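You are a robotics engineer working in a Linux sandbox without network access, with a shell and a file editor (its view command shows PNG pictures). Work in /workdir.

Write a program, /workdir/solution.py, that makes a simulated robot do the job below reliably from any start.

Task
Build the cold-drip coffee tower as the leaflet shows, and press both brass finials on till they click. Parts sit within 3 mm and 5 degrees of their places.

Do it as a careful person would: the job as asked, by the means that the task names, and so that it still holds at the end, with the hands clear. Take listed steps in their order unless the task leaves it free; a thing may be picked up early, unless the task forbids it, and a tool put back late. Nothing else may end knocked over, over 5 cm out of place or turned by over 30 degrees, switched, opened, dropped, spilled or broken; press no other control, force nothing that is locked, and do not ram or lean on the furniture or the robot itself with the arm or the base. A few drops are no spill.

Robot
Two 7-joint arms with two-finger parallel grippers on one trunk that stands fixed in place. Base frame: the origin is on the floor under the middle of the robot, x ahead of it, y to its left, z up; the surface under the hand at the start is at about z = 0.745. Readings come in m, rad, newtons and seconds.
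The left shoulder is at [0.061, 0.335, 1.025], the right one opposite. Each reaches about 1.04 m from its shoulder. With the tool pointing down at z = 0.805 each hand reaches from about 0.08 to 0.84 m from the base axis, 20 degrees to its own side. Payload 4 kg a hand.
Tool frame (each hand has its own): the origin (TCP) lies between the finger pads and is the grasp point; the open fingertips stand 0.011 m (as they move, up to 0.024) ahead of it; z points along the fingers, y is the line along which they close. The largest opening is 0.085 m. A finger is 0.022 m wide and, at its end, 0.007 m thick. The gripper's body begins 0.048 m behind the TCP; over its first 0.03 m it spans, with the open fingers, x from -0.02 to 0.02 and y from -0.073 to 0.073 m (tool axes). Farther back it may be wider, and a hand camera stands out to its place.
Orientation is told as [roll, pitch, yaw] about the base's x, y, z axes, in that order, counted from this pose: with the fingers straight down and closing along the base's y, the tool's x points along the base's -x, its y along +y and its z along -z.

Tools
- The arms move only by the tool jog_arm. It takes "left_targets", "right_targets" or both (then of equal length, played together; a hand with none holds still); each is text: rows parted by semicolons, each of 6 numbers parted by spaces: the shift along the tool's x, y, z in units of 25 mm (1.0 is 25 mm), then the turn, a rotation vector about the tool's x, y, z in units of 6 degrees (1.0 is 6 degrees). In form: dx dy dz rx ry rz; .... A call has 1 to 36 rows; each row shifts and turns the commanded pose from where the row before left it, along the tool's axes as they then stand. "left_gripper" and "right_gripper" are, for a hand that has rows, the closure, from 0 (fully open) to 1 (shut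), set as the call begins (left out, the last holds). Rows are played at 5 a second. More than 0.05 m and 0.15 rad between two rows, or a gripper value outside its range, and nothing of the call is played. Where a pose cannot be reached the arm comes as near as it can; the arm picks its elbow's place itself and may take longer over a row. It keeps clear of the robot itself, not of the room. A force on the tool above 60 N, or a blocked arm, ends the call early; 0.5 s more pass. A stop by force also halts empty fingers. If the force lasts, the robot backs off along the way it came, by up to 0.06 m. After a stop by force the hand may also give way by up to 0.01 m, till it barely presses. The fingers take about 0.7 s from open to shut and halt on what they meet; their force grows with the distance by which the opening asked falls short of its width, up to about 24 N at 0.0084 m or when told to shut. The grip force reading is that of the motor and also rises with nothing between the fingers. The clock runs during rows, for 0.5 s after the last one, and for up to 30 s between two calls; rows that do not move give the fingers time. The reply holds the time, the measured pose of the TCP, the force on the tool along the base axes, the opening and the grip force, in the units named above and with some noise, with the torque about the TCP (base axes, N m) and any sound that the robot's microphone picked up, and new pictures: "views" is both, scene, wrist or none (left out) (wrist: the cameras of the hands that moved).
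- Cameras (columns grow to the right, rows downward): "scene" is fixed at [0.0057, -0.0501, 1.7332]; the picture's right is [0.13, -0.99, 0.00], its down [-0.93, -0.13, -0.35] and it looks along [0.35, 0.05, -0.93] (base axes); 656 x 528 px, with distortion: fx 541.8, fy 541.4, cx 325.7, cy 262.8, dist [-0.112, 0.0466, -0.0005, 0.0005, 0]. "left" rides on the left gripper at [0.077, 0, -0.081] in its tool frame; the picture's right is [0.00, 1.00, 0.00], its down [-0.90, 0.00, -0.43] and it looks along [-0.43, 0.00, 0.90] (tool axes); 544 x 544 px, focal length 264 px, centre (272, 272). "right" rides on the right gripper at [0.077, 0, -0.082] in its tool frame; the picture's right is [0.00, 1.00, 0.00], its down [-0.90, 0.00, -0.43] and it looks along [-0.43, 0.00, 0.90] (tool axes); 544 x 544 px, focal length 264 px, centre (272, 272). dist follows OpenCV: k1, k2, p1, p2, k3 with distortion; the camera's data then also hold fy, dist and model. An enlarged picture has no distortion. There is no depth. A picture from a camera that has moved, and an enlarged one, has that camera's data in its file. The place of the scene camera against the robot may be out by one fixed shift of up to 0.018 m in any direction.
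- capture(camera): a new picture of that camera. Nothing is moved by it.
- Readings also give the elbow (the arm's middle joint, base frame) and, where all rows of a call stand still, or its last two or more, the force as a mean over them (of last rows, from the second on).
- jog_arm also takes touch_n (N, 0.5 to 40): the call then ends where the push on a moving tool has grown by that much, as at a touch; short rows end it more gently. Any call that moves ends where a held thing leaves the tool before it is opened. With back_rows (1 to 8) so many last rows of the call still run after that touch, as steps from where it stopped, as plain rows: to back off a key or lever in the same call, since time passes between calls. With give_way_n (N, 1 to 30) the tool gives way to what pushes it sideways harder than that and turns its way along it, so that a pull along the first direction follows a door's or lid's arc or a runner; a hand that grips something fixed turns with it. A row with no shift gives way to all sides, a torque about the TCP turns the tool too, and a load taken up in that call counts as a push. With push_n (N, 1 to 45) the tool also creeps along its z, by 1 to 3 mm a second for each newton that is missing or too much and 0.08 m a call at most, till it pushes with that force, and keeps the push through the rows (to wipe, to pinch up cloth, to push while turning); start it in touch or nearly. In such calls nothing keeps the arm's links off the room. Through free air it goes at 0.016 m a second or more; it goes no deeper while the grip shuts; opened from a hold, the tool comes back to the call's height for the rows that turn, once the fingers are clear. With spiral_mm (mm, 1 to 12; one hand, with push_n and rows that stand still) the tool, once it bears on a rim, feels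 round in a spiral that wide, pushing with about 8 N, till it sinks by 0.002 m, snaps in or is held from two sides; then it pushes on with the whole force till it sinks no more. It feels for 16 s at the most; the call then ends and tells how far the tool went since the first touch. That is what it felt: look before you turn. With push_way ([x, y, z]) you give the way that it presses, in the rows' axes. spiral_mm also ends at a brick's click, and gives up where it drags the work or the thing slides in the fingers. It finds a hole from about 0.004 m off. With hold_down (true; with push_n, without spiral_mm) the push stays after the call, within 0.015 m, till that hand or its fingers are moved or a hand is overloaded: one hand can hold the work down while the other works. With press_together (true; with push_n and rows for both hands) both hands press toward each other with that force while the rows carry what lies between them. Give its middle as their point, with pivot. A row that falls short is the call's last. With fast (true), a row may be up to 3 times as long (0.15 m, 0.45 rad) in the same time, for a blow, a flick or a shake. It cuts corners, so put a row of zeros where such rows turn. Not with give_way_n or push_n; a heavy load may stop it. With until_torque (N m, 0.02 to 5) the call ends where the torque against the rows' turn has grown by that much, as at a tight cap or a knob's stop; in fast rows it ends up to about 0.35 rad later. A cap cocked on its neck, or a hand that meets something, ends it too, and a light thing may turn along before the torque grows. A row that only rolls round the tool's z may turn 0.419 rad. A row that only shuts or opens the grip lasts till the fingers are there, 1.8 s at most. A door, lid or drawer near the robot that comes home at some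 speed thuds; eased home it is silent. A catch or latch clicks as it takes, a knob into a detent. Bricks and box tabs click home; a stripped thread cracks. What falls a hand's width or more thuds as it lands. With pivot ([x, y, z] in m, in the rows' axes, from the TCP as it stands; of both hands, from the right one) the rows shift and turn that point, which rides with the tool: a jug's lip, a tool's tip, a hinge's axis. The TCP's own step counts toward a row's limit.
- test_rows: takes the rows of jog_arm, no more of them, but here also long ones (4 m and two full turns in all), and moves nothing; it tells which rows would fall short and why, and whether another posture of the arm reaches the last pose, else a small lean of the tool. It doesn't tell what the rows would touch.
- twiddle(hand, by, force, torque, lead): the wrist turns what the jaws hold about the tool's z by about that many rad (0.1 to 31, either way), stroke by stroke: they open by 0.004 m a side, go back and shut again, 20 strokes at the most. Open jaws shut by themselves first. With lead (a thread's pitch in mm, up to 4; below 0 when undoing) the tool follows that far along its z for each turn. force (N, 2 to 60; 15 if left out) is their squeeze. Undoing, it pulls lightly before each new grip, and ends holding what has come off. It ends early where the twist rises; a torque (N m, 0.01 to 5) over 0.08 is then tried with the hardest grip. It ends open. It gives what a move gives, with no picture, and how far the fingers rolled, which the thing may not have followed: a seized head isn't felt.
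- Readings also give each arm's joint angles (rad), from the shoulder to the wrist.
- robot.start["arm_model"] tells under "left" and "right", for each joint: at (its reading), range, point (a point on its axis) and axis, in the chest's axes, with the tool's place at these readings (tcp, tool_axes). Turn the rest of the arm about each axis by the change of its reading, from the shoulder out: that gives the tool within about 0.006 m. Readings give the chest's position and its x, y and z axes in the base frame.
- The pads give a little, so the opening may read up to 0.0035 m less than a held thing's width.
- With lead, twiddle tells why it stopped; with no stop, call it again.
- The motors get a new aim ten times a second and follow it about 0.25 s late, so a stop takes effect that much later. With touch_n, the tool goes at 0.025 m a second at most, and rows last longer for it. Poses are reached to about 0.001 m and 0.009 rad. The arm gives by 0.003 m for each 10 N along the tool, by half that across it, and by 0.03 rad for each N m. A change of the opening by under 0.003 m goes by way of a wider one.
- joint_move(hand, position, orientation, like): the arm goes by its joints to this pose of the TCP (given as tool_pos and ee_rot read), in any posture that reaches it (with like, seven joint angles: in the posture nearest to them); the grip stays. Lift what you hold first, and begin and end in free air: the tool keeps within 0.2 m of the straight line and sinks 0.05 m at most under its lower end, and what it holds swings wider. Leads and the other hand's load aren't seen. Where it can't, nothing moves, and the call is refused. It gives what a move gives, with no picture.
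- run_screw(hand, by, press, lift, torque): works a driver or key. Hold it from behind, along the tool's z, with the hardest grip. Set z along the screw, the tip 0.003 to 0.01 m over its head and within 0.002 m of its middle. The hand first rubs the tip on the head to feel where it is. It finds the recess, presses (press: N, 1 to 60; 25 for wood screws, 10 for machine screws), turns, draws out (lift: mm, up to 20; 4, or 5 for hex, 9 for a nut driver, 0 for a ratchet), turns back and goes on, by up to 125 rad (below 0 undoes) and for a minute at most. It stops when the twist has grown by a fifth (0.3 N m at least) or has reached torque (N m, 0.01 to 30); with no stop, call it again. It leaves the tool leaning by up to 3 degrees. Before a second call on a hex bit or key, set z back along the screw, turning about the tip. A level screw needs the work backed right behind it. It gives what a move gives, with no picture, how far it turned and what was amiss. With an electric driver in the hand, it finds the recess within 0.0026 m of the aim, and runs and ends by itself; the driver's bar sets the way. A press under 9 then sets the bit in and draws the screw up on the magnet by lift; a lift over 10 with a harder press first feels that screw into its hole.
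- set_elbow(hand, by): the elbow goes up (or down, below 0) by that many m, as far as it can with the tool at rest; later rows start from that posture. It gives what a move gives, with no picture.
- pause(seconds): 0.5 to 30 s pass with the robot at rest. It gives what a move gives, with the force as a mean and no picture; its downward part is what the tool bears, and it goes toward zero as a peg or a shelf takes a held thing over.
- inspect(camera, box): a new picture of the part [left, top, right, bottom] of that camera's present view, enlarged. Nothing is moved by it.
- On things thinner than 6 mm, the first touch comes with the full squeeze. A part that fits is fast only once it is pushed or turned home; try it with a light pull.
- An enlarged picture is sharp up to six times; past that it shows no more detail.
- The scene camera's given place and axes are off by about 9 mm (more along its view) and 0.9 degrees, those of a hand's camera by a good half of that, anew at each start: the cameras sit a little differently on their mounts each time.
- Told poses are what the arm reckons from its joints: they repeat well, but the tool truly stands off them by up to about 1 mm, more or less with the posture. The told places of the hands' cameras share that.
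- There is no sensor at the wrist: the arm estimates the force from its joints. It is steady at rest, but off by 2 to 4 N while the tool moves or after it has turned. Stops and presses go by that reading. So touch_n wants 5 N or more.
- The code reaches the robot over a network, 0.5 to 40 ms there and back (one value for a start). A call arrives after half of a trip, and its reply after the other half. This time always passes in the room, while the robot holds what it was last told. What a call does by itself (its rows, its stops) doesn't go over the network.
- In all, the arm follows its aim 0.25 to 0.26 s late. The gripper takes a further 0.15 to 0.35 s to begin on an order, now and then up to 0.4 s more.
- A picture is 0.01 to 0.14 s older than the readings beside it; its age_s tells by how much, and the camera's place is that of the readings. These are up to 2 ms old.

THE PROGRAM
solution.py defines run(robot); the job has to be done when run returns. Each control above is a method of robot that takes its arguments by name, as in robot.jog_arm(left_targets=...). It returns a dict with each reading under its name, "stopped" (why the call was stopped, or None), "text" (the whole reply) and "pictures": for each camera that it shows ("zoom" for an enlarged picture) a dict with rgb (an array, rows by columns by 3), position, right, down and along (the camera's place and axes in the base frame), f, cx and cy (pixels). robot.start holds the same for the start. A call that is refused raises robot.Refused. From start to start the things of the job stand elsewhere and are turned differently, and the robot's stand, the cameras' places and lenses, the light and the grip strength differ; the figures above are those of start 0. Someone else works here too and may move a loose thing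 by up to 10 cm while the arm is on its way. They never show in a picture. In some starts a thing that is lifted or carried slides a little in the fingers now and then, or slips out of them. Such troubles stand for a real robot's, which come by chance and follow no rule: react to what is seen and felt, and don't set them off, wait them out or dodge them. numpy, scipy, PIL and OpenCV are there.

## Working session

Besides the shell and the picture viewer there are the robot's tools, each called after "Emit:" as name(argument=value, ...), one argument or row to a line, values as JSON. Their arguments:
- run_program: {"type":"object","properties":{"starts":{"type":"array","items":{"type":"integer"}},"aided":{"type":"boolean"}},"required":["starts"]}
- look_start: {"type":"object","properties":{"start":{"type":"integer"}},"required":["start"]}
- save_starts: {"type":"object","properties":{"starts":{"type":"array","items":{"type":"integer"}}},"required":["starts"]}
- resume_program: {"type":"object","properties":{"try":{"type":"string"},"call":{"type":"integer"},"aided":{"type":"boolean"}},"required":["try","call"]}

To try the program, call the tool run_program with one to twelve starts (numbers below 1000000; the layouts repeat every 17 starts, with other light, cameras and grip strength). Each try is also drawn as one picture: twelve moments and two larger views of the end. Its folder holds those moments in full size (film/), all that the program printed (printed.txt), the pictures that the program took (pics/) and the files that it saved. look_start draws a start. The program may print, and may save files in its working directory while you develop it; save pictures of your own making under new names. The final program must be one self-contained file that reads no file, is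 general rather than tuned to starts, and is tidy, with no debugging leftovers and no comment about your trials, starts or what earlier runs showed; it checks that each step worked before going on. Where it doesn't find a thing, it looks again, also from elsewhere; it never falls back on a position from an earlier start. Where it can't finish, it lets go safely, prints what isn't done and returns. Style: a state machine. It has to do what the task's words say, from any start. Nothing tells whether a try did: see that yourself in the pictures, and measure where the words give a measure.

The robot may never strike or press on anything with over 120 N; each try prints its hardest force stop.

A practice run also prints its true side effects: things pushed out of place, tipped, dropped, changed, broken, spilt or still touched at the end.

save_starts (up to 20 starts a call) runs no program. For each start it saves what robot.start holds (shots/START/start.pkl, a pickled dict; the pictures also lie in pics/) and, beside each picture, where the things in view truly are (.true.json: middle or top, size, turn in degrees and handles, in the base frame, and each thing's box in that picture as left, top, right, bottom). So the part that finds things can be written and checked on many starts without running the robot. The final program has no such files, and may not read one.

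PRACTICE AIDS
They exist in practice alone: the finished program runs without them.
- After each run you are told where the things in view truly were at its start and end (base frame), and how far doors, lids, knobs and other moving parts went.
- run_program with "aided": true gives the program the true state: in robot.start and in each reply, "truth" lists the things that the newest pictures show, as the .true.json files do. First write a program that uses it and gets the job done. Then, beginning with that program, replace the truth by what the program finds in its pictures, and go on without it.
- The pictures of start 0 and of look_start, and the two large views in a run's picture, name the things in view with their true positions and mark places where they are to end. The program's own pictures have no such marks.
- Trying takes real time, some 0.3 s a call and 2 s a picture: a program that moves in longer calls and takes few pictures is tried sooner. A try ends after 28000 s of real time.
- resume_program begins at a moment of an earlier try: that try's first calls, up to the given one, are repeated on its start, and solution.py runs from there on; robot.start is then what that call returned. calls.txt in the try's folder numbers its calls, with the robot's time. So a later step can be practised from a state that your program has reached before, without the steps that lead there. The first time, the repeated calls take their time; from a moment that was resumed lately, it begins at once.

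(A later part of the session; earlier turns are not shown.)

```bash
cd /workdir; sed -n '/^ *2[3-9][0-9] /p;/^ *3[0-6][0-9] /p;/^ *4[1-7][0-9] /p' runs/023_start29/log.txt | cut -c1-190 | sed 's/  */ /g' | head -120; cat exp/hooks.py
```

```text
 243 identify #28 0.39 tilt 0
 243 confirm True [-0.7 0.8 -0. ] err [-0.2 1.7 -0. ] tilt 0/0
 247 identify #29 0.40 tilt 0
 247 confirm True [-0.7 0.8 -0. ] err [-0.3 1.7 -0. ] tilt 0/0
 264 gauge #30 slid [ 0. -0.7 0.6] 1.4 deg drift [ 0.4 -0.2 -0. ] to go [ 0.1 0.3 -79. ] err [-0.2 -0.4 -0.4] tilt 1/0
 268 gauge #31 slid [ 0.1 -0.2 0.5] 0.1 deg drift [0.2 0.2 0. ] to go [ 0.7 -0.3 -20.7] err [ 0.1 -0.9 0. ] tilt 1/2
 271 down [ 0.2 -0.6 15.6] F [0. 0.6 0.7] open 24.0 
 274 gauge #32 slid [-0.4 0.7 0.4] 0.2 deg drift [ 0.3 0.1 -0.4] to go [ -0.4 -0.2 -40.6] err [ 0.2 -0. 0.3] tilt 1/1
 276 gauge #33 slid [ 0.2 -0.1 0.3] 0.1 deg drift [0.3 0.2 0.2] to go [ -0.5 -0.3 -20.3] err [-0.6 -0.9 1.4] tilt 1/2
 280 down [ 0. -0.6 14.7] F [-0.1 -0.3 -2.8] open 24.0 
 282 gauge #34 slid [-0.4 1.4 0.3] 0.3 deg drift [ 0.2 0.1 -0.3] to go [ 0.1 -0.9 -40.8] err [-0.1 0.7 1.5] tilt 0/0
 284 gauge #35 slid [-0.2 -0.1 0.2] 0.0 deg drift [ 0.4 0.4 -0.1] to go [ -0. -0.7 -20.5] err [-0.3 0.3 1.9] tilt 1/1
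 288 down [-0.4 1.3 14.8] F [ 1.1 -2.9 -0.4] open 24.0 
 290 gauge #36 slid [0.1 0.2 0.1] 0.5 deg drift [ 0.3 0.3 -0.1] to go [ 0.2 -1.4 -41.4] err [-0.4 1. 2. ] tilt 1/1
 292 gauge #37 slid [-0. -0.1 0.1] 0.0 deg drift [0.5 0.3 0.2] to go [ -0.1 -0.5 -20.6] err [-0.2 0.1 1.7] tilt 1/1
 296 down [ 0.4 -0.9 14.9] F [ 0. -1.4 0.9] open 24.0 
 298 gauge #38 slid [ 0.3 -0.2 0.1] 0.1 deg drift [ 0.2 0.3 -0.2] to go [ -0.7 1.9 -40.8] err [-0.5 0.7 2.4] tilt 1/1
 300 gauge #39 slid [-0.3 -0.1 0. ] 0.0 deg drift [0.3 0.3 0. ] to go [ -0.1 0.3 -20.7] err [-0.1 0.3 2.1] tilt 0/0
 305 down [-1. -0.5 10.9] F [ 3.6 4.2 -1.5] open 24.0 
 307 gauge #40 slid [ 0.1 -0.1 -0. ] 0.1 deg drift [0.2 0.3 0. ] to go [ 1.9 0.3 -41.7] err [-0.9 0.3 2.1] tilt 0/0
 310 gauge #41 slid [-0.1 -0.1 0.1] 0.1 deg drift [ 0.4 0.4 -0.1] to go [ 1. -0.1 -20.1] err [-0.3 0.6 2.6] tilt 1/0
 313 down [ 2. 0.4 15.2] F [-1.4 2.2 -2.9] open 24.0 
 316 gauge #42 slid [0. 0.3 0.1] 0.0 deg drift [ 0.4 0.3 -0.2] to go [ -1.5 -1.3 -41.1] err [-0.8 -0.1 1.7] tilt 1/1
 318 gauge #43 slid [ 0.3 0.3 -0.1] 0.1 deg drift [0.3 0.2 0.1] to go [ 0.4 0. -20.1] err [-0.5 0.7 2.4] tilt 0/0
 321 down [-0.5 3.6 18.3] F [-1.8 0.4 2.2] open 24.0 
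 323 gauge #44 slid [-0.1 -0.1 0.1] 0.1 deg drift [ 0.3 0.1 -0.3] to go [ 0.6 -3.7 -40.3] err [-0.9 0.6 1.9] tilt 1/1
 325 gauge #45 slid [-0.2 -0.3 -0.1] 0.0 deg drift [0.4 0.5 0. ] to go [ 0.3 -0. -19.6] err [-0.6 0.5 1.9] tilt 0/0
 329 down [ 0.7 -2.2 14.7] F [ 0.9 1.2 -1.4] open 24.0 
 331 PUT_BACK call 196
 342 gauge #46 slid [-0.3 0.4 -0.2] 0.9 deg drift [1. 0.4 0.2] to go [ -0.1 -1. -79.7] err [-0.1 0.2 2.5] tilt 1/2
 346 gauge #47 slid [-0.1 -0.3 -0. ] 0.0 deg drift [0.5 0.1 0.1] to go [ 0.9 0.5 -19.2] err [-0.7 0.1 2.1] tilt 1/1
 352 down [ 0. -0.7 2.8] F [ 0.6 -2.6 -1.3] open 24.0 
 356 RECOVER call 208
 362 REVIEW call 212
 413 SURVEY call 265
 413 weak brass finial [56, 57, 58] 0.41 0.79 0.93
 413 weak brass finial [57, 56, 58] 0.39 0.72 1.00
 413 PLAN 1 long dark pillar [0.539, 0.237, 0.832] left (37.5, True) cost 3.6 60/37 -89/37 bearers 1 cpu 9 call 265
 437 identify #61 0.38 tilt 0
 437 confirm True [ 0.1 0.3 -0.4] err [0.1 2. 0. ] tilt 0/0
 441 identify #62 0.38 tilt 0
 441 confirm True [ 0.1 0.3 -0.3] err [0.1 2. 0. ] tilt 0/0
 458 gauge #63 slid [-0. -0.2 0.3] 0.3 deg drift [0.5 0.3 0.1] to go [ -0.2 -0.5 -81.6] err [ 0. 0.3 -0.1] tilt 0/0
 462 gauge #64 slid [0.1 0.4 0.3] 0.0 deg drift [ 0.4 0.6 -0. ] to go [ 0.3 -1.1 -20.2] err [-0.4 0.6 0.6] tilt 0/0
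 469 down [ 0.5 -0.1 0.4] F [-2.5 -2.9 -1.1] open 23.5 
 473 misfit long dark pillar [65] 0.27 [-1.1 0.1 0.1] 0.1 err [0.1 0.9 0.4] tilt 0/0
 473 PLAN 2 long dark pillar [0.54, 0.298, 0.832] left (52.5, True) cost 3.1 -104/52 30/52 bearers 1 cpu 2 call 295


# ======== dev hooks
import pickle, time, traceback, builtins
_log = open('log.txt', 'w', buffering=1)
_S = dict(t=0.0, truth={}, shots=[], job=None, n=0)
np.set_printoptions(precision=1, suppress=True, linewidth=200)
KINDS = {k.name: k for k in (FOOT, BOARD, LEAFLET, CARAFE, DARK_PILLAR, PALE_PILLAR, SHELF, BREWER, SPREADER, FINIAL, TANK, LID, VALVE)}
def L(*a): builtins.print('%5.0f' % _S['t'], *a, file=_log)
def print(*a): builtins.print('%.0f' % _S['t'], *a); L('>>>', *a)
class _Proxy:
    def __init__(s, r): s._r = r; s.start = r.start; s.Refused = r.Refused
    def __getattr__(s, n):
        f = getattr(s._r, n)
        def g(**k):
            r = f(**k); _S['t'] = r.get('time_s', _S['t']); _S['n'] += 1; _S['last'] = r
            if n == 'inspect': _S['truth'] = r.get('truth') or []
            if r.get('stopped') and 'as much as was asked' not in str(r['stopped']): L('   STOP', n, r['stopped'][:150])
            for l in r['text'].split('\n'):
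                if l.startswith('heard'): L('   ', l)
            return r
        return g
def _terr(kind, pose):
    c = [t for t in _S['truth'] if t['name'] == kind.name]
    if not c: return ''
    m = place(pose, kind.middle); t = min(c, key=lambda t: np.linalg.norm(t['centre'] - m))
    return 'err %s tilt %.0f/%.0f' % ((m - t['centre']) * 1000, np.degrees(np.arccos(np.clip(pose[2, 2], -1, 1))), t['tilt'])
def _wrap(cls, name, after):
    f = getattr(cls, name) if cls else globals()[name]
    @functools.wraps(f)
    def g(*a, **k):
        t0 = time.process_time(); r = f(*a, **k); after(r, time.process_time() - t0, *a, **k); return r
    setattr(cls, name, g) if cls else globals().__setitem__(name, g)
def _state(name):
    f = getattr(Job, name)
    def g(self, *a, **k):
        _S['job'] = self; _S['state'] = name
        if name not in ('overlook', 'approach', 'take', 'carry', 'seat', 'release', 'check', 'plan'): L(name.upper(), 'call', _S['n'])
        return f(self, *a, **k)
    setattr(Job, name, g)
for _n in 'wake orient survey plan overlook approach take carry put_back seat press release check review recover finish'.split(): _state(_n)
def _shot(view, dt, hand, points=None):
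    p = dict(_S['last']['pictures']['zoom']); p['rgb'] = cv2.imencode('.png', p['rgb'])[1]
    w = hand.world
    view.number = len(_S['shots'])
    _S['shots'].append(dict(pic=p, hand=hand.arm.name, tool=hand.arm.pose, joints=hand.arm.joints, opening=hand.arm.opening, state=_S['state'], t=_S['t'], truth=_S['truth'],
        seat=hand.lens.seat, tint=hand.lens.tint, hold=hand.hold, load=w.things.index(hand.load) if hand.load else None,
        things=[(t.kind.name, t.pose, t.built) for t in w.things] if w else None,
        target=w.things.index(_S['job'].transfer.thing) if w and _S['job'].transfer and _S['job'].transfer.thing in w.things else None,
        goal=(_S['job'].transfer.goal.pose, _S['job'].transfer.goal.depth) if _S['job'].transfer else None))
_wrap(Hand, 'shoot', _shot)
def _desc(t): return '%d/%d' % (np.degrees(np.arctan2(t[1, 2] + 1e-3 * t[1, 0], t[0, 2] + 1e-3 * t[0, 0])), np.degrees(np.arccos(np.clip(-t[2, 2], -1, 1))))
def _plan(r, dt, job):
    t = job.transfer
    if t and job.step: L('PLAN', STEPS.index(job.step), t.thing.kind.name, t.thing.middle().round(3).tolist(), t.hand.arm.name, t.grasp.attitude, 'cost %.1f' % t.cost, _desc(t.take), _desc(t.leave), 'bearers', len(job.bearers), 'cpu %.0f' % dt, 'call', _S['n'])
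_wrap(Job, 'plan', _plan)
_wrap(None, 'calibrate', lambda r, dt, *a: L('  calibrate %.2f' % r[1], r[0][:3, 3] * 1000))
_wrap(None, 'identify', lambda r, dt, w, t, v: L('  identify #%d %.2f' % (v[-1].number, r), 'tilt %.0f' % np.degrees(np.arccos(np.clip(t.pose[2, 2], -1, 1)))))
_wrap(Job, 'confirm', lambda r, dt, j, v: L('  confirm', r, offset(j.transfer.thing.kind, j.transfer.thing.pose, j.transfer.source.pose)[0] * 1000, _terr(j.transfer.thing.kind, j.transfer.thing.pose)))
def _pin(r, dt, w, t, v):
    if _S['state'] in ('overlook', 'survey') and r.exposure > 0.45 and r.merit < 0.05: L('    weak', t.kind.name, [x.number for x in v], '%.2f %.2f %.2f' % (r.edges, r.colours, r.exposure))
_wrap(None, 'pinpoint', _pin)
_wrap(None, 'misfit', lambda r, dt, w, t, v, trusted: L('  misfit', t.kind.name, [x.number for x in v], '%.2f' % r[0], offset(t.kind, r[1], t.pose)[0] * 1000, '%.1f' % np.degrees(offset(t.kind, r[1], t.pose)[1]), _terr(t.kind, t.pose)))
_wrap(None, 'search', lambda r, dt, w, k, v, t: L('  search cpu %.0f' % dt, len(v), [x.name for x in k], [(x.kind.name, x.middle().round(3).tolist(), round(np.degrees(np.arccos(np.clip(x.pose[2, 2], -1, 1))))) for x in [o[1] for o in r if o[0] > -0.2][:9]], np.round([o[0] * 100 for o in r][:12])))
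_wrap(None, 'best_set', lambda r, dt, w, k, o: k and L('  found', [(x.kind.name, x.middle().round(3).tolist(), round(np.degrees(np.arccos(np.clip(x.pose[2, 2], -1, 1))))) for x in r]))
_wrap(Hand, 'face', lambda r, dt, h, *a: r or L('  no viewpoint', h.arm.name, a[:4]))
_wrap(Pilot, 'escape', lambda r, dt, h: L('  escape', h.arm.name))
_wrap(Arm, 'swing', lambda r, dt, a, q: np.abs(q).sum() == np.abs(HOME_JOINTS).sum() or L('  swing piece', q))
_g = Hand.gauge
def _gauge(h, berth, *a):
    before = h.arm.pose @ h.hold; r = _g(h, berth, *a); s, ang = offset(h.load.kind, h.load.pose, before)
    L('  gauge #%d slid' % (len(_S['shots']) - 1), s * 1000, '%.1f deg' % np.degrees(ang), 'drift', (place(berth.pose, h.load.kind.middle) - place(r @ inverse(h.arm.pose) @ h.load.pose, h.load.kind.middle)) * 1000, 'to go', (r[:3, 3] - h.arm.pose[:3, 3]) * 1000, _terr(h.load.kind, h.load.pose))
    _S['seated'] = r; return r
Hand.gauge = _gauge
_m = Arm.move
def _move(a, w, **k):
    r = _m(a, w, **k)
    if k.get('touch_n') == 6 and 'seated' in _S: L('  down', (a.pose[:3, 3] - _S['seated'][:3, 3]) * 1000, 'F', a.force, 'open %.1f' % (a.opening * 1000), '' if not r else 'NO TOUCH')
    elif not r: L('  move stopped', a.stopped[:100], a.force)
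    return r
Arm.move = _move
def run(robot):
    try: Job(_Proxy(robot)).run()
    except Exception: L(traceback.format_exc()); raise
    finally:
        pickle.dump(_S['shots'], open('shots.pkl', 'wb')); L('END calls', _S['n'], 'shots', len(_S['shots']), 'cpu %.0f' % time.process_time())
```

```bash
cd /workdir; cat src/d_views.py src/e_detect.py
```

```text
# ---------------------------------------------------------------- pictures and model fitting

def nudge(values):
    """A pose from three shifts and a rotation vector."""
    return frame(values[:3], turn(values[3:6]))


def blocked(solids, points, eye):
    """Which of the points a solid hides from the eye."""
    hidden = np.zeros(len(points), bool)
    if not len(points):
        return hidden
    middle = points.mean(0)
    extent = np.linalg.norm(points - middle, axis=1).max()
    sight = middle + np.linspace(0, 1, 12)[:, None] * (eye - middle)
    for solid in solids:
        if solid.distance(sight).min() > extent + np.linalg.norm(eye - middle) / 20:
            continue
        start = (points - solid.pose[:3, 3]) @ solid.pose[:3, :3]
        ray = (eye - points) @ solid.pose[:3, :3] + 1e-9
        half = np.maximum(np.array(solid.half) - 0.0004, 0)
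        flats = half if len(half) == 3 else half[[0, 0, 1]]
        ends = (np.array([-flats, flats])[:, None] - start) / ray
        enter, leave = ends.min(0).max(1), ends.max(0).min(1)
        if len(half) == 2:
            a, b = (ray[:, :2] ** 2).sum(1), (ray[:, :2] * start[:, :2]).sum(1)
            root = np.sqrt(np.maximum(b * b - a * ((start[:, :2] ** 2).sum(1) - half[0] ** 2), 0))
            enter, leave = np.maximum(enter, (-b - root) / a), np.minimum(leave, (-b + root) / a)
        hidden |= (leave > np.maximum(enter, 0) + 1e-6) & (enter < 1)
    return hidden


def ring(at, radius, height, spacing):
    """Points round a level circle, and their outward directions."""
    angles = np.linspace(0, 2 * np.pi, max(8, int(2 * np.pi * radius / spacing)), endpoint=False)
    outward = np.column_stack([np.cos(angles), np.sin(angles), 0 * angles])
    return np.array([*at, height]) + radius * outward, outward


def stations(a, b, spacing):
    count = max(1, round(np.linalg.norm(b - a) / spacing))
    return a + (np.arange(count)[:, None] + 0.5) / count * (b - a)


def lathe_edges(lathe, eye, spacing):
    """The rims that face the eye (of a glass wall, all but its floor's), and the two contour lines of each wall."""
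    corners, glass = lathe.profile, lathe.colour == 'glass'
    runs = unit(np.diff(corners, axis=0))
    closed = np.allclose(corners[0], corners[-1])
    for i, (radius, height) in enumerate(corners[:len(corners) - closed]):
        faces = [runs[j] for j in (i - 1, i) if (0 <= j or closed) and j < len(runs)]
        if radius == 0 or (len(faces) == 2 and faces[0] @ faces[1] > 0.9):
            continue
        points, outward = ring(lathe.at, radius, height, spacing)
        facing = [((dz * outward - dr * UP) * (eye - points)).sum(1) > 0 for dr, dz in faces]
        convex = faces[0][0] * faces[-1][1] - faces[0][1] * faces[-1][0] >= 0
        seen = (np.any if convex else np.all)(facing, 0) | (glass and height > 0.003)
        yield points[seen], np.cross(UP, outward[seen])
    offset = eye[:2] - lathe.at
    for a, b, (dr, dz) in zip(corners, corners[1:], runs):
        cosine = (a[0] + dr / dz * (eye[2] - a[1])) / (np.hypot(*offset) + 1e-9) if dz > 0 else 2
        for side in (-1, 1) if abs(cosine) < 1 else ():
            angle = np.arctan2(offset[1], offset[0]) + side * np.arccos(cosine)
            ends = [np.array([lathe.at[0] + r * np.cos(angle), lathe.at[1] + r * np.sin(angle), z]) for r, z in (a, b)]
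            points = stations(*ends, spacing)
            yield points, np.tile(unit(ends[1] - ends[0]), (len(points), 1))


def slab_edges(slab, eye, spacing):
    facing = np.column_stack([eye < slab.spans[:, 0], eye > slab.spans[:, 1]])
    for along, first, second in itertools.product(range(3), range(2), range(2)):
        i, j = (along + 1) % 3, (along + 2) % 3
        if facing[i, first] or facing[j, second]:
            ends = np.zeros((2, 3))
            ends[:, along], ends[:, i], ends[:, j] = slab.spans[along], slab.spans[i, first], slab.spans[j, second]
            points = stations(*ends, spacing)
            yield points, np.tile(np.eye(3)[along], (len(points), 1))


def outline(kind, eye, spacing):
    """Points on the edges of a kind that show from the eye, with their directions; all in the part's frame."""
    edges = [edge for lathe in kind.lathes for edge in lathe_edges(lathe, eye, spacing)]
    edges += [edge for slab in kind.slabs for edge in slab_edges(slab, eye, spacing)]
    for x, y, height, radius in kind.holes:
        if unit(eye - (x, y, height))[2] * np.sign(height - kind.height / 2) > 0.2:
            points, outward = ring((x, y), radius, height, spacing / 2)
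            edges.append((points, np.cross(UP, outward)))
    points, directions = (np.concatenate(column) for column in zip(*edges))
    seen = ~blocked(kind.opaque, points, eye)
    return points[seen], directions[seen]


def group_outline(members, eye, spacing):
    """The same for several things, whose poses and the eye are given in one frame; they may hide each other."""
    edges = []
    for thing in members:
        points, directions = outline(thing.kind, place(inverse(thing.pose), eye), spacing)
        points = place(thing.pose, points)
        seen = ~blocked([solid for other in members if other is not thing for solid in other.opaque()], points, eye)
        edges.append((points[seen], directions[seen] @ thing.pose[:3, :3].T))
    return tuple(np.concatenate(column) for column in zip(*edges))


class Lens:
    """What is learnt about a hand camera: how it really sits on its mount, and how it renders the board's colour."""

    def __init__(self):
        self.seat = np.eye(4)
        self.tint = np.array([4.8, 0.145, 0.225])


class View:
    """A picture of a hand camera, as lightness and two colour channels (red - green, green - blue, all in logs)."""

    def __init__(self, picture, lens, tool, opening):
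        axes = np.column_stack([picture['right'], picture['down'], picture['along']])
        self.told, self.lens, self.tool = frame(picture['position'], turn(turn_of(axes))), lens, tool
        self.drift = np.eye(4)
        self.f, self.centre = picture['f'], np.array([picture['cx'], picture['cy']]) - 0.5
        logs = np.log(cv2.GaussianBlur(np.asarray(picture['rgb'], np.float32), (0, 0), 0.9) + 12)
        self.image = cv2.transform(logs, np.array([[0.3, 0.5, 0.2], [1, -1, 0], [0, 1, -1]], np.float32))
        self.noise = float(np.median(np.linalg.norm(self.image[:, 2:] - self.image[:, :-2], axis=2))) / 2
        self.free = np.ones(self.image.shape[:2], np.uint8)
        for solid in hand_boxes(opening):
            seen = place(inverse(self.pose) @ tool @ solid.pose, cube(0, np.array(solid.half) + 0.002))
            seen[:, 2] = np.maximum(seen[:, 2], 0.01)
            cv2.fillConvexPoly(self.free, cv2.convexHull(self.pixels(seen).astype(np.int32)), 0)

    def unmasked(self):
        """The same view with the hand not blanked out."""
        twin = copy.copy(self)
        twin.free = np.ones_like(self.free)
        return twin

    @property
    def pose(self):
        return self.drift @ self.told @ self.lens.seat

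    def pixels(self, seen):
        """Pixels of points that are given in the camera's frame."""
        return self.f * seen[..., :2] / np.maximum(seen[..., 2:], 1e-3) + self.centre

    def project(self, points):
        return self.pixels(place(inverse(self.pose), points))

    def shows(self, pixels):
        column, row = np.rint(np.moveaxis(pixels, -1, 0)).astype(int)
        height, width = self.free.shape
        inside = (column > 2) & (column < width - 3) & (row > 2) & (row < height - 3)
        return inside & (self.free[row.clip(0, height - 1), column.clip(0, width - 1)] > 0)

    def edges(self, model, relative, spacing, blockers):
        """The visible edge points of a kind, or of a list of things, at this pose in the camera's frame.

        Also gives their pixels and their normals in the picture.
        """
        trace = outline if isinstance(model, Kind) else group_outline
        points, directions = trace(model, inverse(relative)[:3, 3], spacing)
        seen = place(relative, points)
        pixels = self.pixels(seen)
        run = (self.pixels(seen + 1e-4 * directions @ relative[:3, :3].T) - pixels) * seen[:, 2:] / self.f / 1e-4
        keep = self.shows(pixels) & (np.linalg.norm(run, axis=1) > 0.25)
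        keep[keep] = ~blocked(blockers, place(self.pose, seen[keep]), self.pose[:3, 3])
        return points[keep], pixels[keep], unit(run[keep]) @ [[0, 1], [-1, 0]]

    def crossings(self, pixels, normals, span):
        """Offsets (pixels) and strengths (0 to 1) of the clearest edges along each normal."""
        steps = np.arange(-span - 2, span + 3.0)
        grid = (pixels[:, None, None] + steps[:, None, None] * normals[:, None, None] +
                np.arange(-4, 5, 2.0)[:, None] * (normals @ [[0, 1], [-1, 0]])[:, None, None]).astype(np.float32)
        profile = cv2.remap(self.image, grid.reshape(len(pixels), -1, 2), None, cv2.INTER_LINEAR,
                            borderMode=cv2.BORDER_REPLICATE).reshape(*grid.shape[:3], 3).mean(2)
        slope = np.linalg.norm(profile[:, 2:] - profile[:, :-2], axis=2) / 2
        before, peak, after = slope[:, :-2], slope[:, 1:-1], slope[:, 2:]
        offsets = steps[2:-2] + (before - after) / np.minimum(2 * (before + after - 2 * peak), -1e-9)
        excess = np.maximum(peak - 0.8 * self.noise, 0)
        strengths = np.where((peak >= before) & (peak > after), excess / (excess + 1.5 * self.noise + 0.002), 0)
        best = np.argsort(-strengths, axis=1)[:, :5]
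        return np.take_along_axis(offsets, best, 1), np.take_along_axis(strengths, best, 1)


def fit(model, views, relative, spread, reaches, blockers=(), start=None):
    """Fits parameters so that the model's edges fall on edges in the views.

    relative(parameters, view) is the part's pose in that camera's frame; spread says how far each parameter
    may lie from zero. Gives the parameters and the support: the share of the edges that were found in place.
    """
    spread = np.asarray(spread, float)
    values = np.zeros(len(spread)) if start is None else np.array(start, float)
    spacing, support = np.clip(model.radius / 12, 0.001, 0.004) if isinstance(model, Kind) else 0.003, 0.0
    for reach in reaches:
        rows = []
        for view in views:
            points, pixels, normals = view.edges(model, relative(values, view), spacing, blockers)
            if len(points) < 5:
                continue
            scale = place(relative(values, view), points)[:, 2:] / view.f
            rates = [((view.pixels(place(relative(values + step, view), points)) - pixels) * normals).sum(1) / 1e-5
                     for step in 1e-5 * np.eye(len(values))]
            offsets, strengths = view.crossings(pixels, normals, int(2.5 * reach / scale.mean()) + 3)
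            rows.append((np.column_stack(rates) * scale, offsets * scale, strengths, np.maximum(reach, 0.8 * scale)))
        if not rows:
            return values, 0.0
        rates, offsets, strengths, width = (np.concatenate(column) for column in zip(*rows))
        change = np.zeros(len(values))
        for _ in range(6):
            pull = strengths ** 2 * np.exp(-0.5 * ((offsets - (rates @ change)[:, None]) / width) ** 2)
            total = pull.sum(1)
            weighted = rates.T * (total / (total + 0.15) / width[:, 0] ** 2 / 8)
            change = np.linalg.solve(weighted @ rates + np.diag(spread ** -2.0),
                                     weighted @ ((pull * offsets).sum(1) / (total + 1e-9)) - values / spread ** 2)
        values = values + change
        miss = (offsets - (rates @ change)[:, None]) / np.maximum(width, 0.0005)
        support = float((strengths * np.exp(-0.5 * miss ** 2)).max(1).mean())
    return values, support


# ---------------------------------------------------------------- finding things

@functools.cache
def facets(kind):
    """Points spread over a kind's opaque faces, clear of their rims: places, normals times areas, colours."""
    spacing, faces = np.clip(kind.extent / 14, 0.002, 0.03), []
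    for slab in kind.slabs:
        grid = [stations(low, high, spacing)[:, 0] for low, high in slab.spans[:2, :, None]]
        points = np.array([(x, y, slab.spans[2, 1]) for x, y in itertools.product(*grid)])
        faces.append((points, np.tile(UP * spacing ** 2, (len(points), 1)), [slab.colour] * len(points)))
    for lathe in kind.lathes:
        for a, b in zip(lathe.profile, lathe.profile[1:]) if lathe.colour != 'glass' else ():
            bands = stations(a, b, spacing) if b[1] >= a[1] else ()
            for radius, height in bands:
                points, outward = ring(lathe.at, radius, height, spacing)
                normals = ((b - a)[1] * outward - (b - a)[0] * UP) / len(bands) * 2 * np.pi * radius / len(points)
                under_glass = a[0] > b[0] and any(other.colour == 'glass' for other in kind.lathes)
                faces.append((points, normals, ['grey' if under_glass else lathe.colour] * len(points)))
    points, normals, colours = (np.concatenate(column) for column in zip(*faces))
    keep = np.ones(len(points), bool)
    for x, y, height, radius in kind.holes:
        keep &= np.linalg.norm(points - (x, y, height), axis=1) > radius + 0.001
    return points[keep], normals[keep], colours[keep]


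def patches(kind, eye):
    """The facets that show from the eye (in the part's frame): places, apparent areas, colours."""
    points, normals, colours = facets(kind)
    rays = unit(eye - points)
    areas = (normals * rays).sum(1)
    seen = areas > 0.3 * np.linalg.norm(normals, axis=1)
    seen[seen] = ~blocked(kind.opaque, points[seen], eye)
    return points[seen], areas[seen], colours[seen]


# Ranges of lightness, red - green and green - blue against the board's colour, and how softly they end.
COLOURS = {'teal': ((-9, 9), (-9, -0.32), (-0.35, 0)), 'brass': ((-9, 9), (0.05, 0.3), (0.28, 9)),
           'walnut': ((-9, -0.15), (0.055, 0.3), (-0.17, 0.07)), 'maple': ((-9, 0), (0.05, 0.13), (0.08, 0.2)),
           'beige': ((-9, 9), (-0.02, 0.02), (-0.04, 0.04)), 'black': ((-9, -0.45), (-0.18, -0.04), (-0.28, -0.1)),
           'grey': ((-9, 9), (-0.14, -0.05), (-0.26, -0.11))}
SOFTNESS = (0.25, 0.045, 0.08)
DIRECTIONS, EDGE_MARKS, COLOUR_MARKS = 6, 40, 12


def likeness(values, colour):
    beyond = [np.maximum(low - channel, channel - high) / softness
              for channel, (low, high), softness in zip(np.moveaxis(values, -1, 0), COLOURS[colour], SOFTNESS)]
    return np.clip(1 - np.maximum.reduce(beyond), 0, 1).astype(np.float32)


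def spread_out(layer, width):
    """Lets each value reach about this many pixels to all sides, fading."""
    widened = layer
    for reach, share in ((0.5, 1.0), (1.0, 0.75), (1.6, 0.35)):
        size = 2 * round(reach * width) + 1
        widened = np.maximum(widened, share * cv2.dilate(layer, cv2.getStructuringElement(cv2.MORPH_ELLIPSE, (size, size))))
    return widened


def sharp_edges(view):
    """For each direction of the normal, the strength (0 to 1) of the sharp edges in the view."""
    right, down = (cv2.Sobel(view.image, cv2.CV_32F, *order, scale=1 / 8) for order in ((1, 0), (0, 1)))
    normals = [(np.cos(angle), np.sin(angle)) for angle in np.arange(DIRECTIONS) * np.pi / DIRECTIONS]

    def moved(layer, x, y):
        return cv2.warpAffine(layer, np.array([[1, 0, x], [0, 1, y]]), layer.shape[1::-1], borderMode=cv2.BORDER_REPLICATE)
    slopes = []
    for x, y in normals:
        slope = float(x) * right + float(y) * down
        slopes.append(np.linalg.norm(slope + moved(slope, -2 * y, 2 * x) + moved(slope, 2 * y, -2 * x), axis=2) / 3)
    steepest, layers = np.max(slopes, 0), []
    for slope, (x, y) in zip(slopes, normals):
        crest = (slope >= moved(slope, x, y)) & (slope >= moved(slope, -x, -y)) & (slope > 0.85 * steepest)
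        excess = np.maximum(slope - np.minimum(moved(slope, 3 * x, 3 * y), moved(slope, -3 * x, -3 * y)) - view.noise, 0)
        layers.append((crest * excess / (excess + 1.5 * view.noise + 0.003)).astype(np.float32))
    return layers


class Clues:
    """A view laid out for quick look-up: what speaks for an edge of each direction and for each colour.

    What the known things account for speaks neither for nor against anything.
    """

    def __init__(self, view, blur, known=()):
        self.view = view
        shown, unexplained = view.free.copy(), np.ones_like(view.free)
        for thing in known:
            if thing.kind.round or thing.kind is LEAFLET:
                cv2.fillConvexPoly(shown, cv2.convexHull(view.project(place(thing.pose, thing.kind.skin)).clip(-3e3, 3e3).astype(np.int32)), 0)
        if known:
            column, row = np.rint(view.edges(known, inverse(view.pose), 0.0015, ())[1]).astype(int).T
            unexplained[row, column] = 0
        unexplained = cv2.erode(shown & unexplained, np.ones((7, 7), np.uint8))
        edges = [layer * unexplained for layer in sharp_edges(view)]
        self.unrest = cv2.integral((np.max(edges, 0) > 0.4).astype(np.uint8))
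        width = blur * view.f / max(view.pose[2, 3] - 0.76, 0.1)
        layers = [np.dstack([(spread_out(layer, width) - 0.3) * unexplained, unexplained]) for layer in edges]
        for colour in COLOURS:
            alike = shown * likeness(view.image - view.lens.tint, colour)
            layers.append(np.dstack([(spread_out(alike, width / 2) - 0.7) * shown, shown]))
        self.stack = np.vstack([(100 * layer).astype(np.int8) for layer in layers])

    def restless(self, point, radius):
        """The length of the unexplained edges within a radius of the point."""
        seen = place(inverse(self.view.pose), point)
        scale = self.view.f / seen[2]
        (left, top), (right, bottom) = np.clip(self.view.pixels(seen) + np.array([[-1], [1]]) * radius * scale,
                                               0, self.view.free.shape[::-1]).astype(int)
        table = self.unrest
        return (table[bottom, right] - table[top, right] - table[bottom, left] + table[top, left]) / scale


def evenly(weights, count):
    return np.searchsorted(np.cumsum(weights), (np.arange(count) + 0.5) / count * np.sum(weights))


@functools.cache
def sketches(kind):
    """Edge marks, their directions, colour marks and their layers, about the middle, for views every 10 degrees off the axis."""
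    rows, count = [], EDGE_MARKS * (1 if kind.round else 3)
    for angle in np.radians(np.arange(0, 181, 10)).clip(0.03, np.pi - 0.03) if kind.round else [0.0]:
        ray = np.array([np.sin(angle), 0, np.cos(angle)])
        eye = kind.middle + ray * (0.38 if kind.round else 5.0)
        points, directions = outline(kind, eye, kind.extent / 40)
        marks = evenly(np.linalg.norm(np.cross(directions, ray), axis=1) ** 2 + 1e-6, count)
        spots, areas, colours = patches(kind, eye)
        if not len(spots):
            spots, areas, colours = facets(kind)[0], np.ones(len(facets(kind)[0])), facets(kind)[2]
        shares = {colour: areas[colours == colour].sum() for colour in set(colours)}
        picks = evenly(areas / np.array([shares[colour] for colour in colours]) ** 0.6, COLOUR_MARKS)
        rows.append((np.vstack([points[marks], spots[picks]]) - kind.middle, directions[marks],
                     [DIRECTIONS + list(COLOURS).index(colour) for colour in colours[picks]]))
    return [np.array(column) for column in zip(*rows)]


def scan(kind, turns, middles, clues):
    """Scores for the kind with each of the turns (axes) and its middle at each of the points."""
    totals = np.zeros((2, len(middles), len(turns)))
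    for clue in clues:
        view, (height, _) = clue.view, clue.view.free.shape
        camera, frames, which = inverse(view.pose), turns, np.zeros(len(turns), int)
        ray = unit(view.pose[:3, 3] - middles.mean(0))
        if kind.round:
            axis = turns[:, :, 2]
            side = unit(np.cross(axis, ray + 1e-6))
            frames = np.stack([np.cross(side, axis), side, axis], 2)
            which = np.rint(np.arccos(np.clip(axis @ ray, -1, 1)) / (10 * DEG)).astype(int)
        marks, directions, colours = (column[which] for column in sketches(kind))
        frames = (camera[:3, :3] @ frames).transpose(0, 2, 1)
        marks, directions, centres = marks @ frames, directions @ frames, place(camera, middles)
        sight = marks[:, :directions.shape[1]] + centres.mean(0)
        run = directions[..., :2] - sight[..., :2] * directions[..., 2:] / sight[..., 2:]
        layers = np.hstack([np.rint(np.arctan2(run[..., 0], -run[..., 1]) * DIRECTIONS / np.pi) % DIRECTIONS, colours])
        x, y, z = centres.T.astype(np.float32)[:, :, None] + marks.reshape(-1, 3).T.astype(np.float32)[:, None]
        z = np.float32(view.f) / np.maximum(z, 0.02)
        x, y = x * z + np.float32(view.centre[0]), y * z + np.float32(view.centre[1])
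        x[(y < 0) | (y > height - 1)] = -9
        values = cv2.remap(clue.stack, x, y + (height * layers.ravel()).astype(np.float32), None, cv2.INTER_NEAREST)
        weights = np.r_[np.full(directions.shape[1], 0.65 / directions.shape[1]), np.full(COLOUR_MARKS, 0.35 / COLOUR_MARKS)]
        sums = values.reshape(-1, 2 * len(weights)).astype(np.float32) @ np.kron(weights[:, None], np.eye(2)).astype(np.float32)
        totals += sums.T.reshape(totals.shape)
    return totals[0] / (totals[1] + 50)


def posed(kind, middle, axes):
    return frame(middle - axes @ kind.middle, axes)


def rest_turns(kind, tilt):
    """The turns at which a kind can rest with this tilt, close enough for a scan, and the height of its middle."""
    tipped = turn((0, tilt * DEG, 0))
    count = 1 if kind.round and tilt in (0, 180) else int(np.clip(kind.extent / 0.0015, 12, 60))
    turns = [turn(UP * angle) @ tipped for angle in np.arange(count) / count * np.pi * (2 if kind.round else 1)]
    return np.array(turns), -((kind.skin - kind.middle) @ tipped[2]).min()


def best_views(point, views, count):
    """Of the views that show the point: the nearest, and those that differ most from the ones chosen."""
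    rest = [view for view in views if place(inverse(view.pose), point)[2] > 0 and view.shows(view.project(point))]
    chosen = []

    def worth(view):
        ray = view.pose[:3, 3] - point
        novelty = min([angle_between(ray, other.pose[:3, 3] - point) for other in chosen] + [0.5])
        return (novelty + 0.15) * np.sqrt(view.f) / np.linalg.norm(ray)
    while rest and len(chosen) < count:
        chosen.append(max(rest, key=worth))
        rest.remove(chosen[-1])
    return chosen


def refit(thing, views, blockers, shift, swing, reaches):
    """Moves the thing onto its edges in the views; shift and swing say how freely, along and about x, y and z.

    Wide reaches may be drawn to the wrong edges, so the finest ones are also tried alone.
    """
    middle, axes = thing.middle(), thing.pose[:3, :3]

    def pose(values):
        return posed(thing.kind, middle + values[:3], turn(values[3:]) @ axes)
    fits = [fit(thing.kind, views, lambda values, view: inverse(view.pose) @ pose(values),
                np.r_[np.broadcast_to(shift, 3), np.broadcast_to(swing, 3)], stages, blockers) for stages in (reaches, reaches[-2:])]
    thing.pose = pose(fits[fits[1][1] > fits[0][1] + 0.03][0])


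@dataclass
class Verdict:
    """How well the views bear out a thing: the shares of its edges and colours that show, and the edge length in view."""
    edges: float
    colours: float
    length: float
    exposure: float

    @property
    def merit(self):
        """Above zero if the thing is borne out."""
        return self.edges - 0.36 - 0.2 * (1 - self.colours) - 0.4 * max(0.0, 0.6 - self.colours) - max(0.0, 0.4 - self.exposure)


def judge(thing, views, blockers, tolerance=0.0006):
    kind, spacing = thing.kind, np.clip(thing.kind.radius / 12, 0.001, 0.004)
    found, whole, tally = [np.zeros(0)], 1e-9, {}
    for view in views:
        relative = inverse(view.pose) @ thing.pose
        eye = inverse(relative)[:3, 3]
        _, pixels, normals = view.edges(kind, relative, spacing, blockers)
        whole += len(outline(kind, eye, spacing)[0])
        if len(pixels):
            width = max(1.0, tolerance * view.f / np.linalg.norm(eye - kind.middle))
            offsets, strengths = view.crossings(pixels, normals, int(2 * width) + 3)
            found.append((strengths * np.exp(-0.5 * (offsets / width) ** 2)).max(1))
        points, areas, colours = patches(kind, eye)
        points = place(thing.pose, points)
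        pixels = view.project(points)
        seen = view.shows(pixels)
        seen[seen] = ~blocked(blockers, points[seen], view.pose[:3, 3])
        for colour in set(colours[seen]):
            these = seen & (colours == colour)
            column, row = np.rint(pixels[these]).astype(int).T
            alike = likeness(view.image[row, column] - view.lens.tint, colour)
            tally[colour] = tally.get(colour, 0) + np.array([alike @ areas[these], areas[these].sum()])
    found = np.concatenate(found)
    hits, areas = np.array([*tally.values(), (0.5e-6, 1e-6)]).T
    return Verdict(found.sum() / max(len(found), 1), hits / areas @ areas ** 0.4 / (areas ** 0.4).sum(),
                   len(found) * spacing / max(len(views), 1), len(found) / whole)
```

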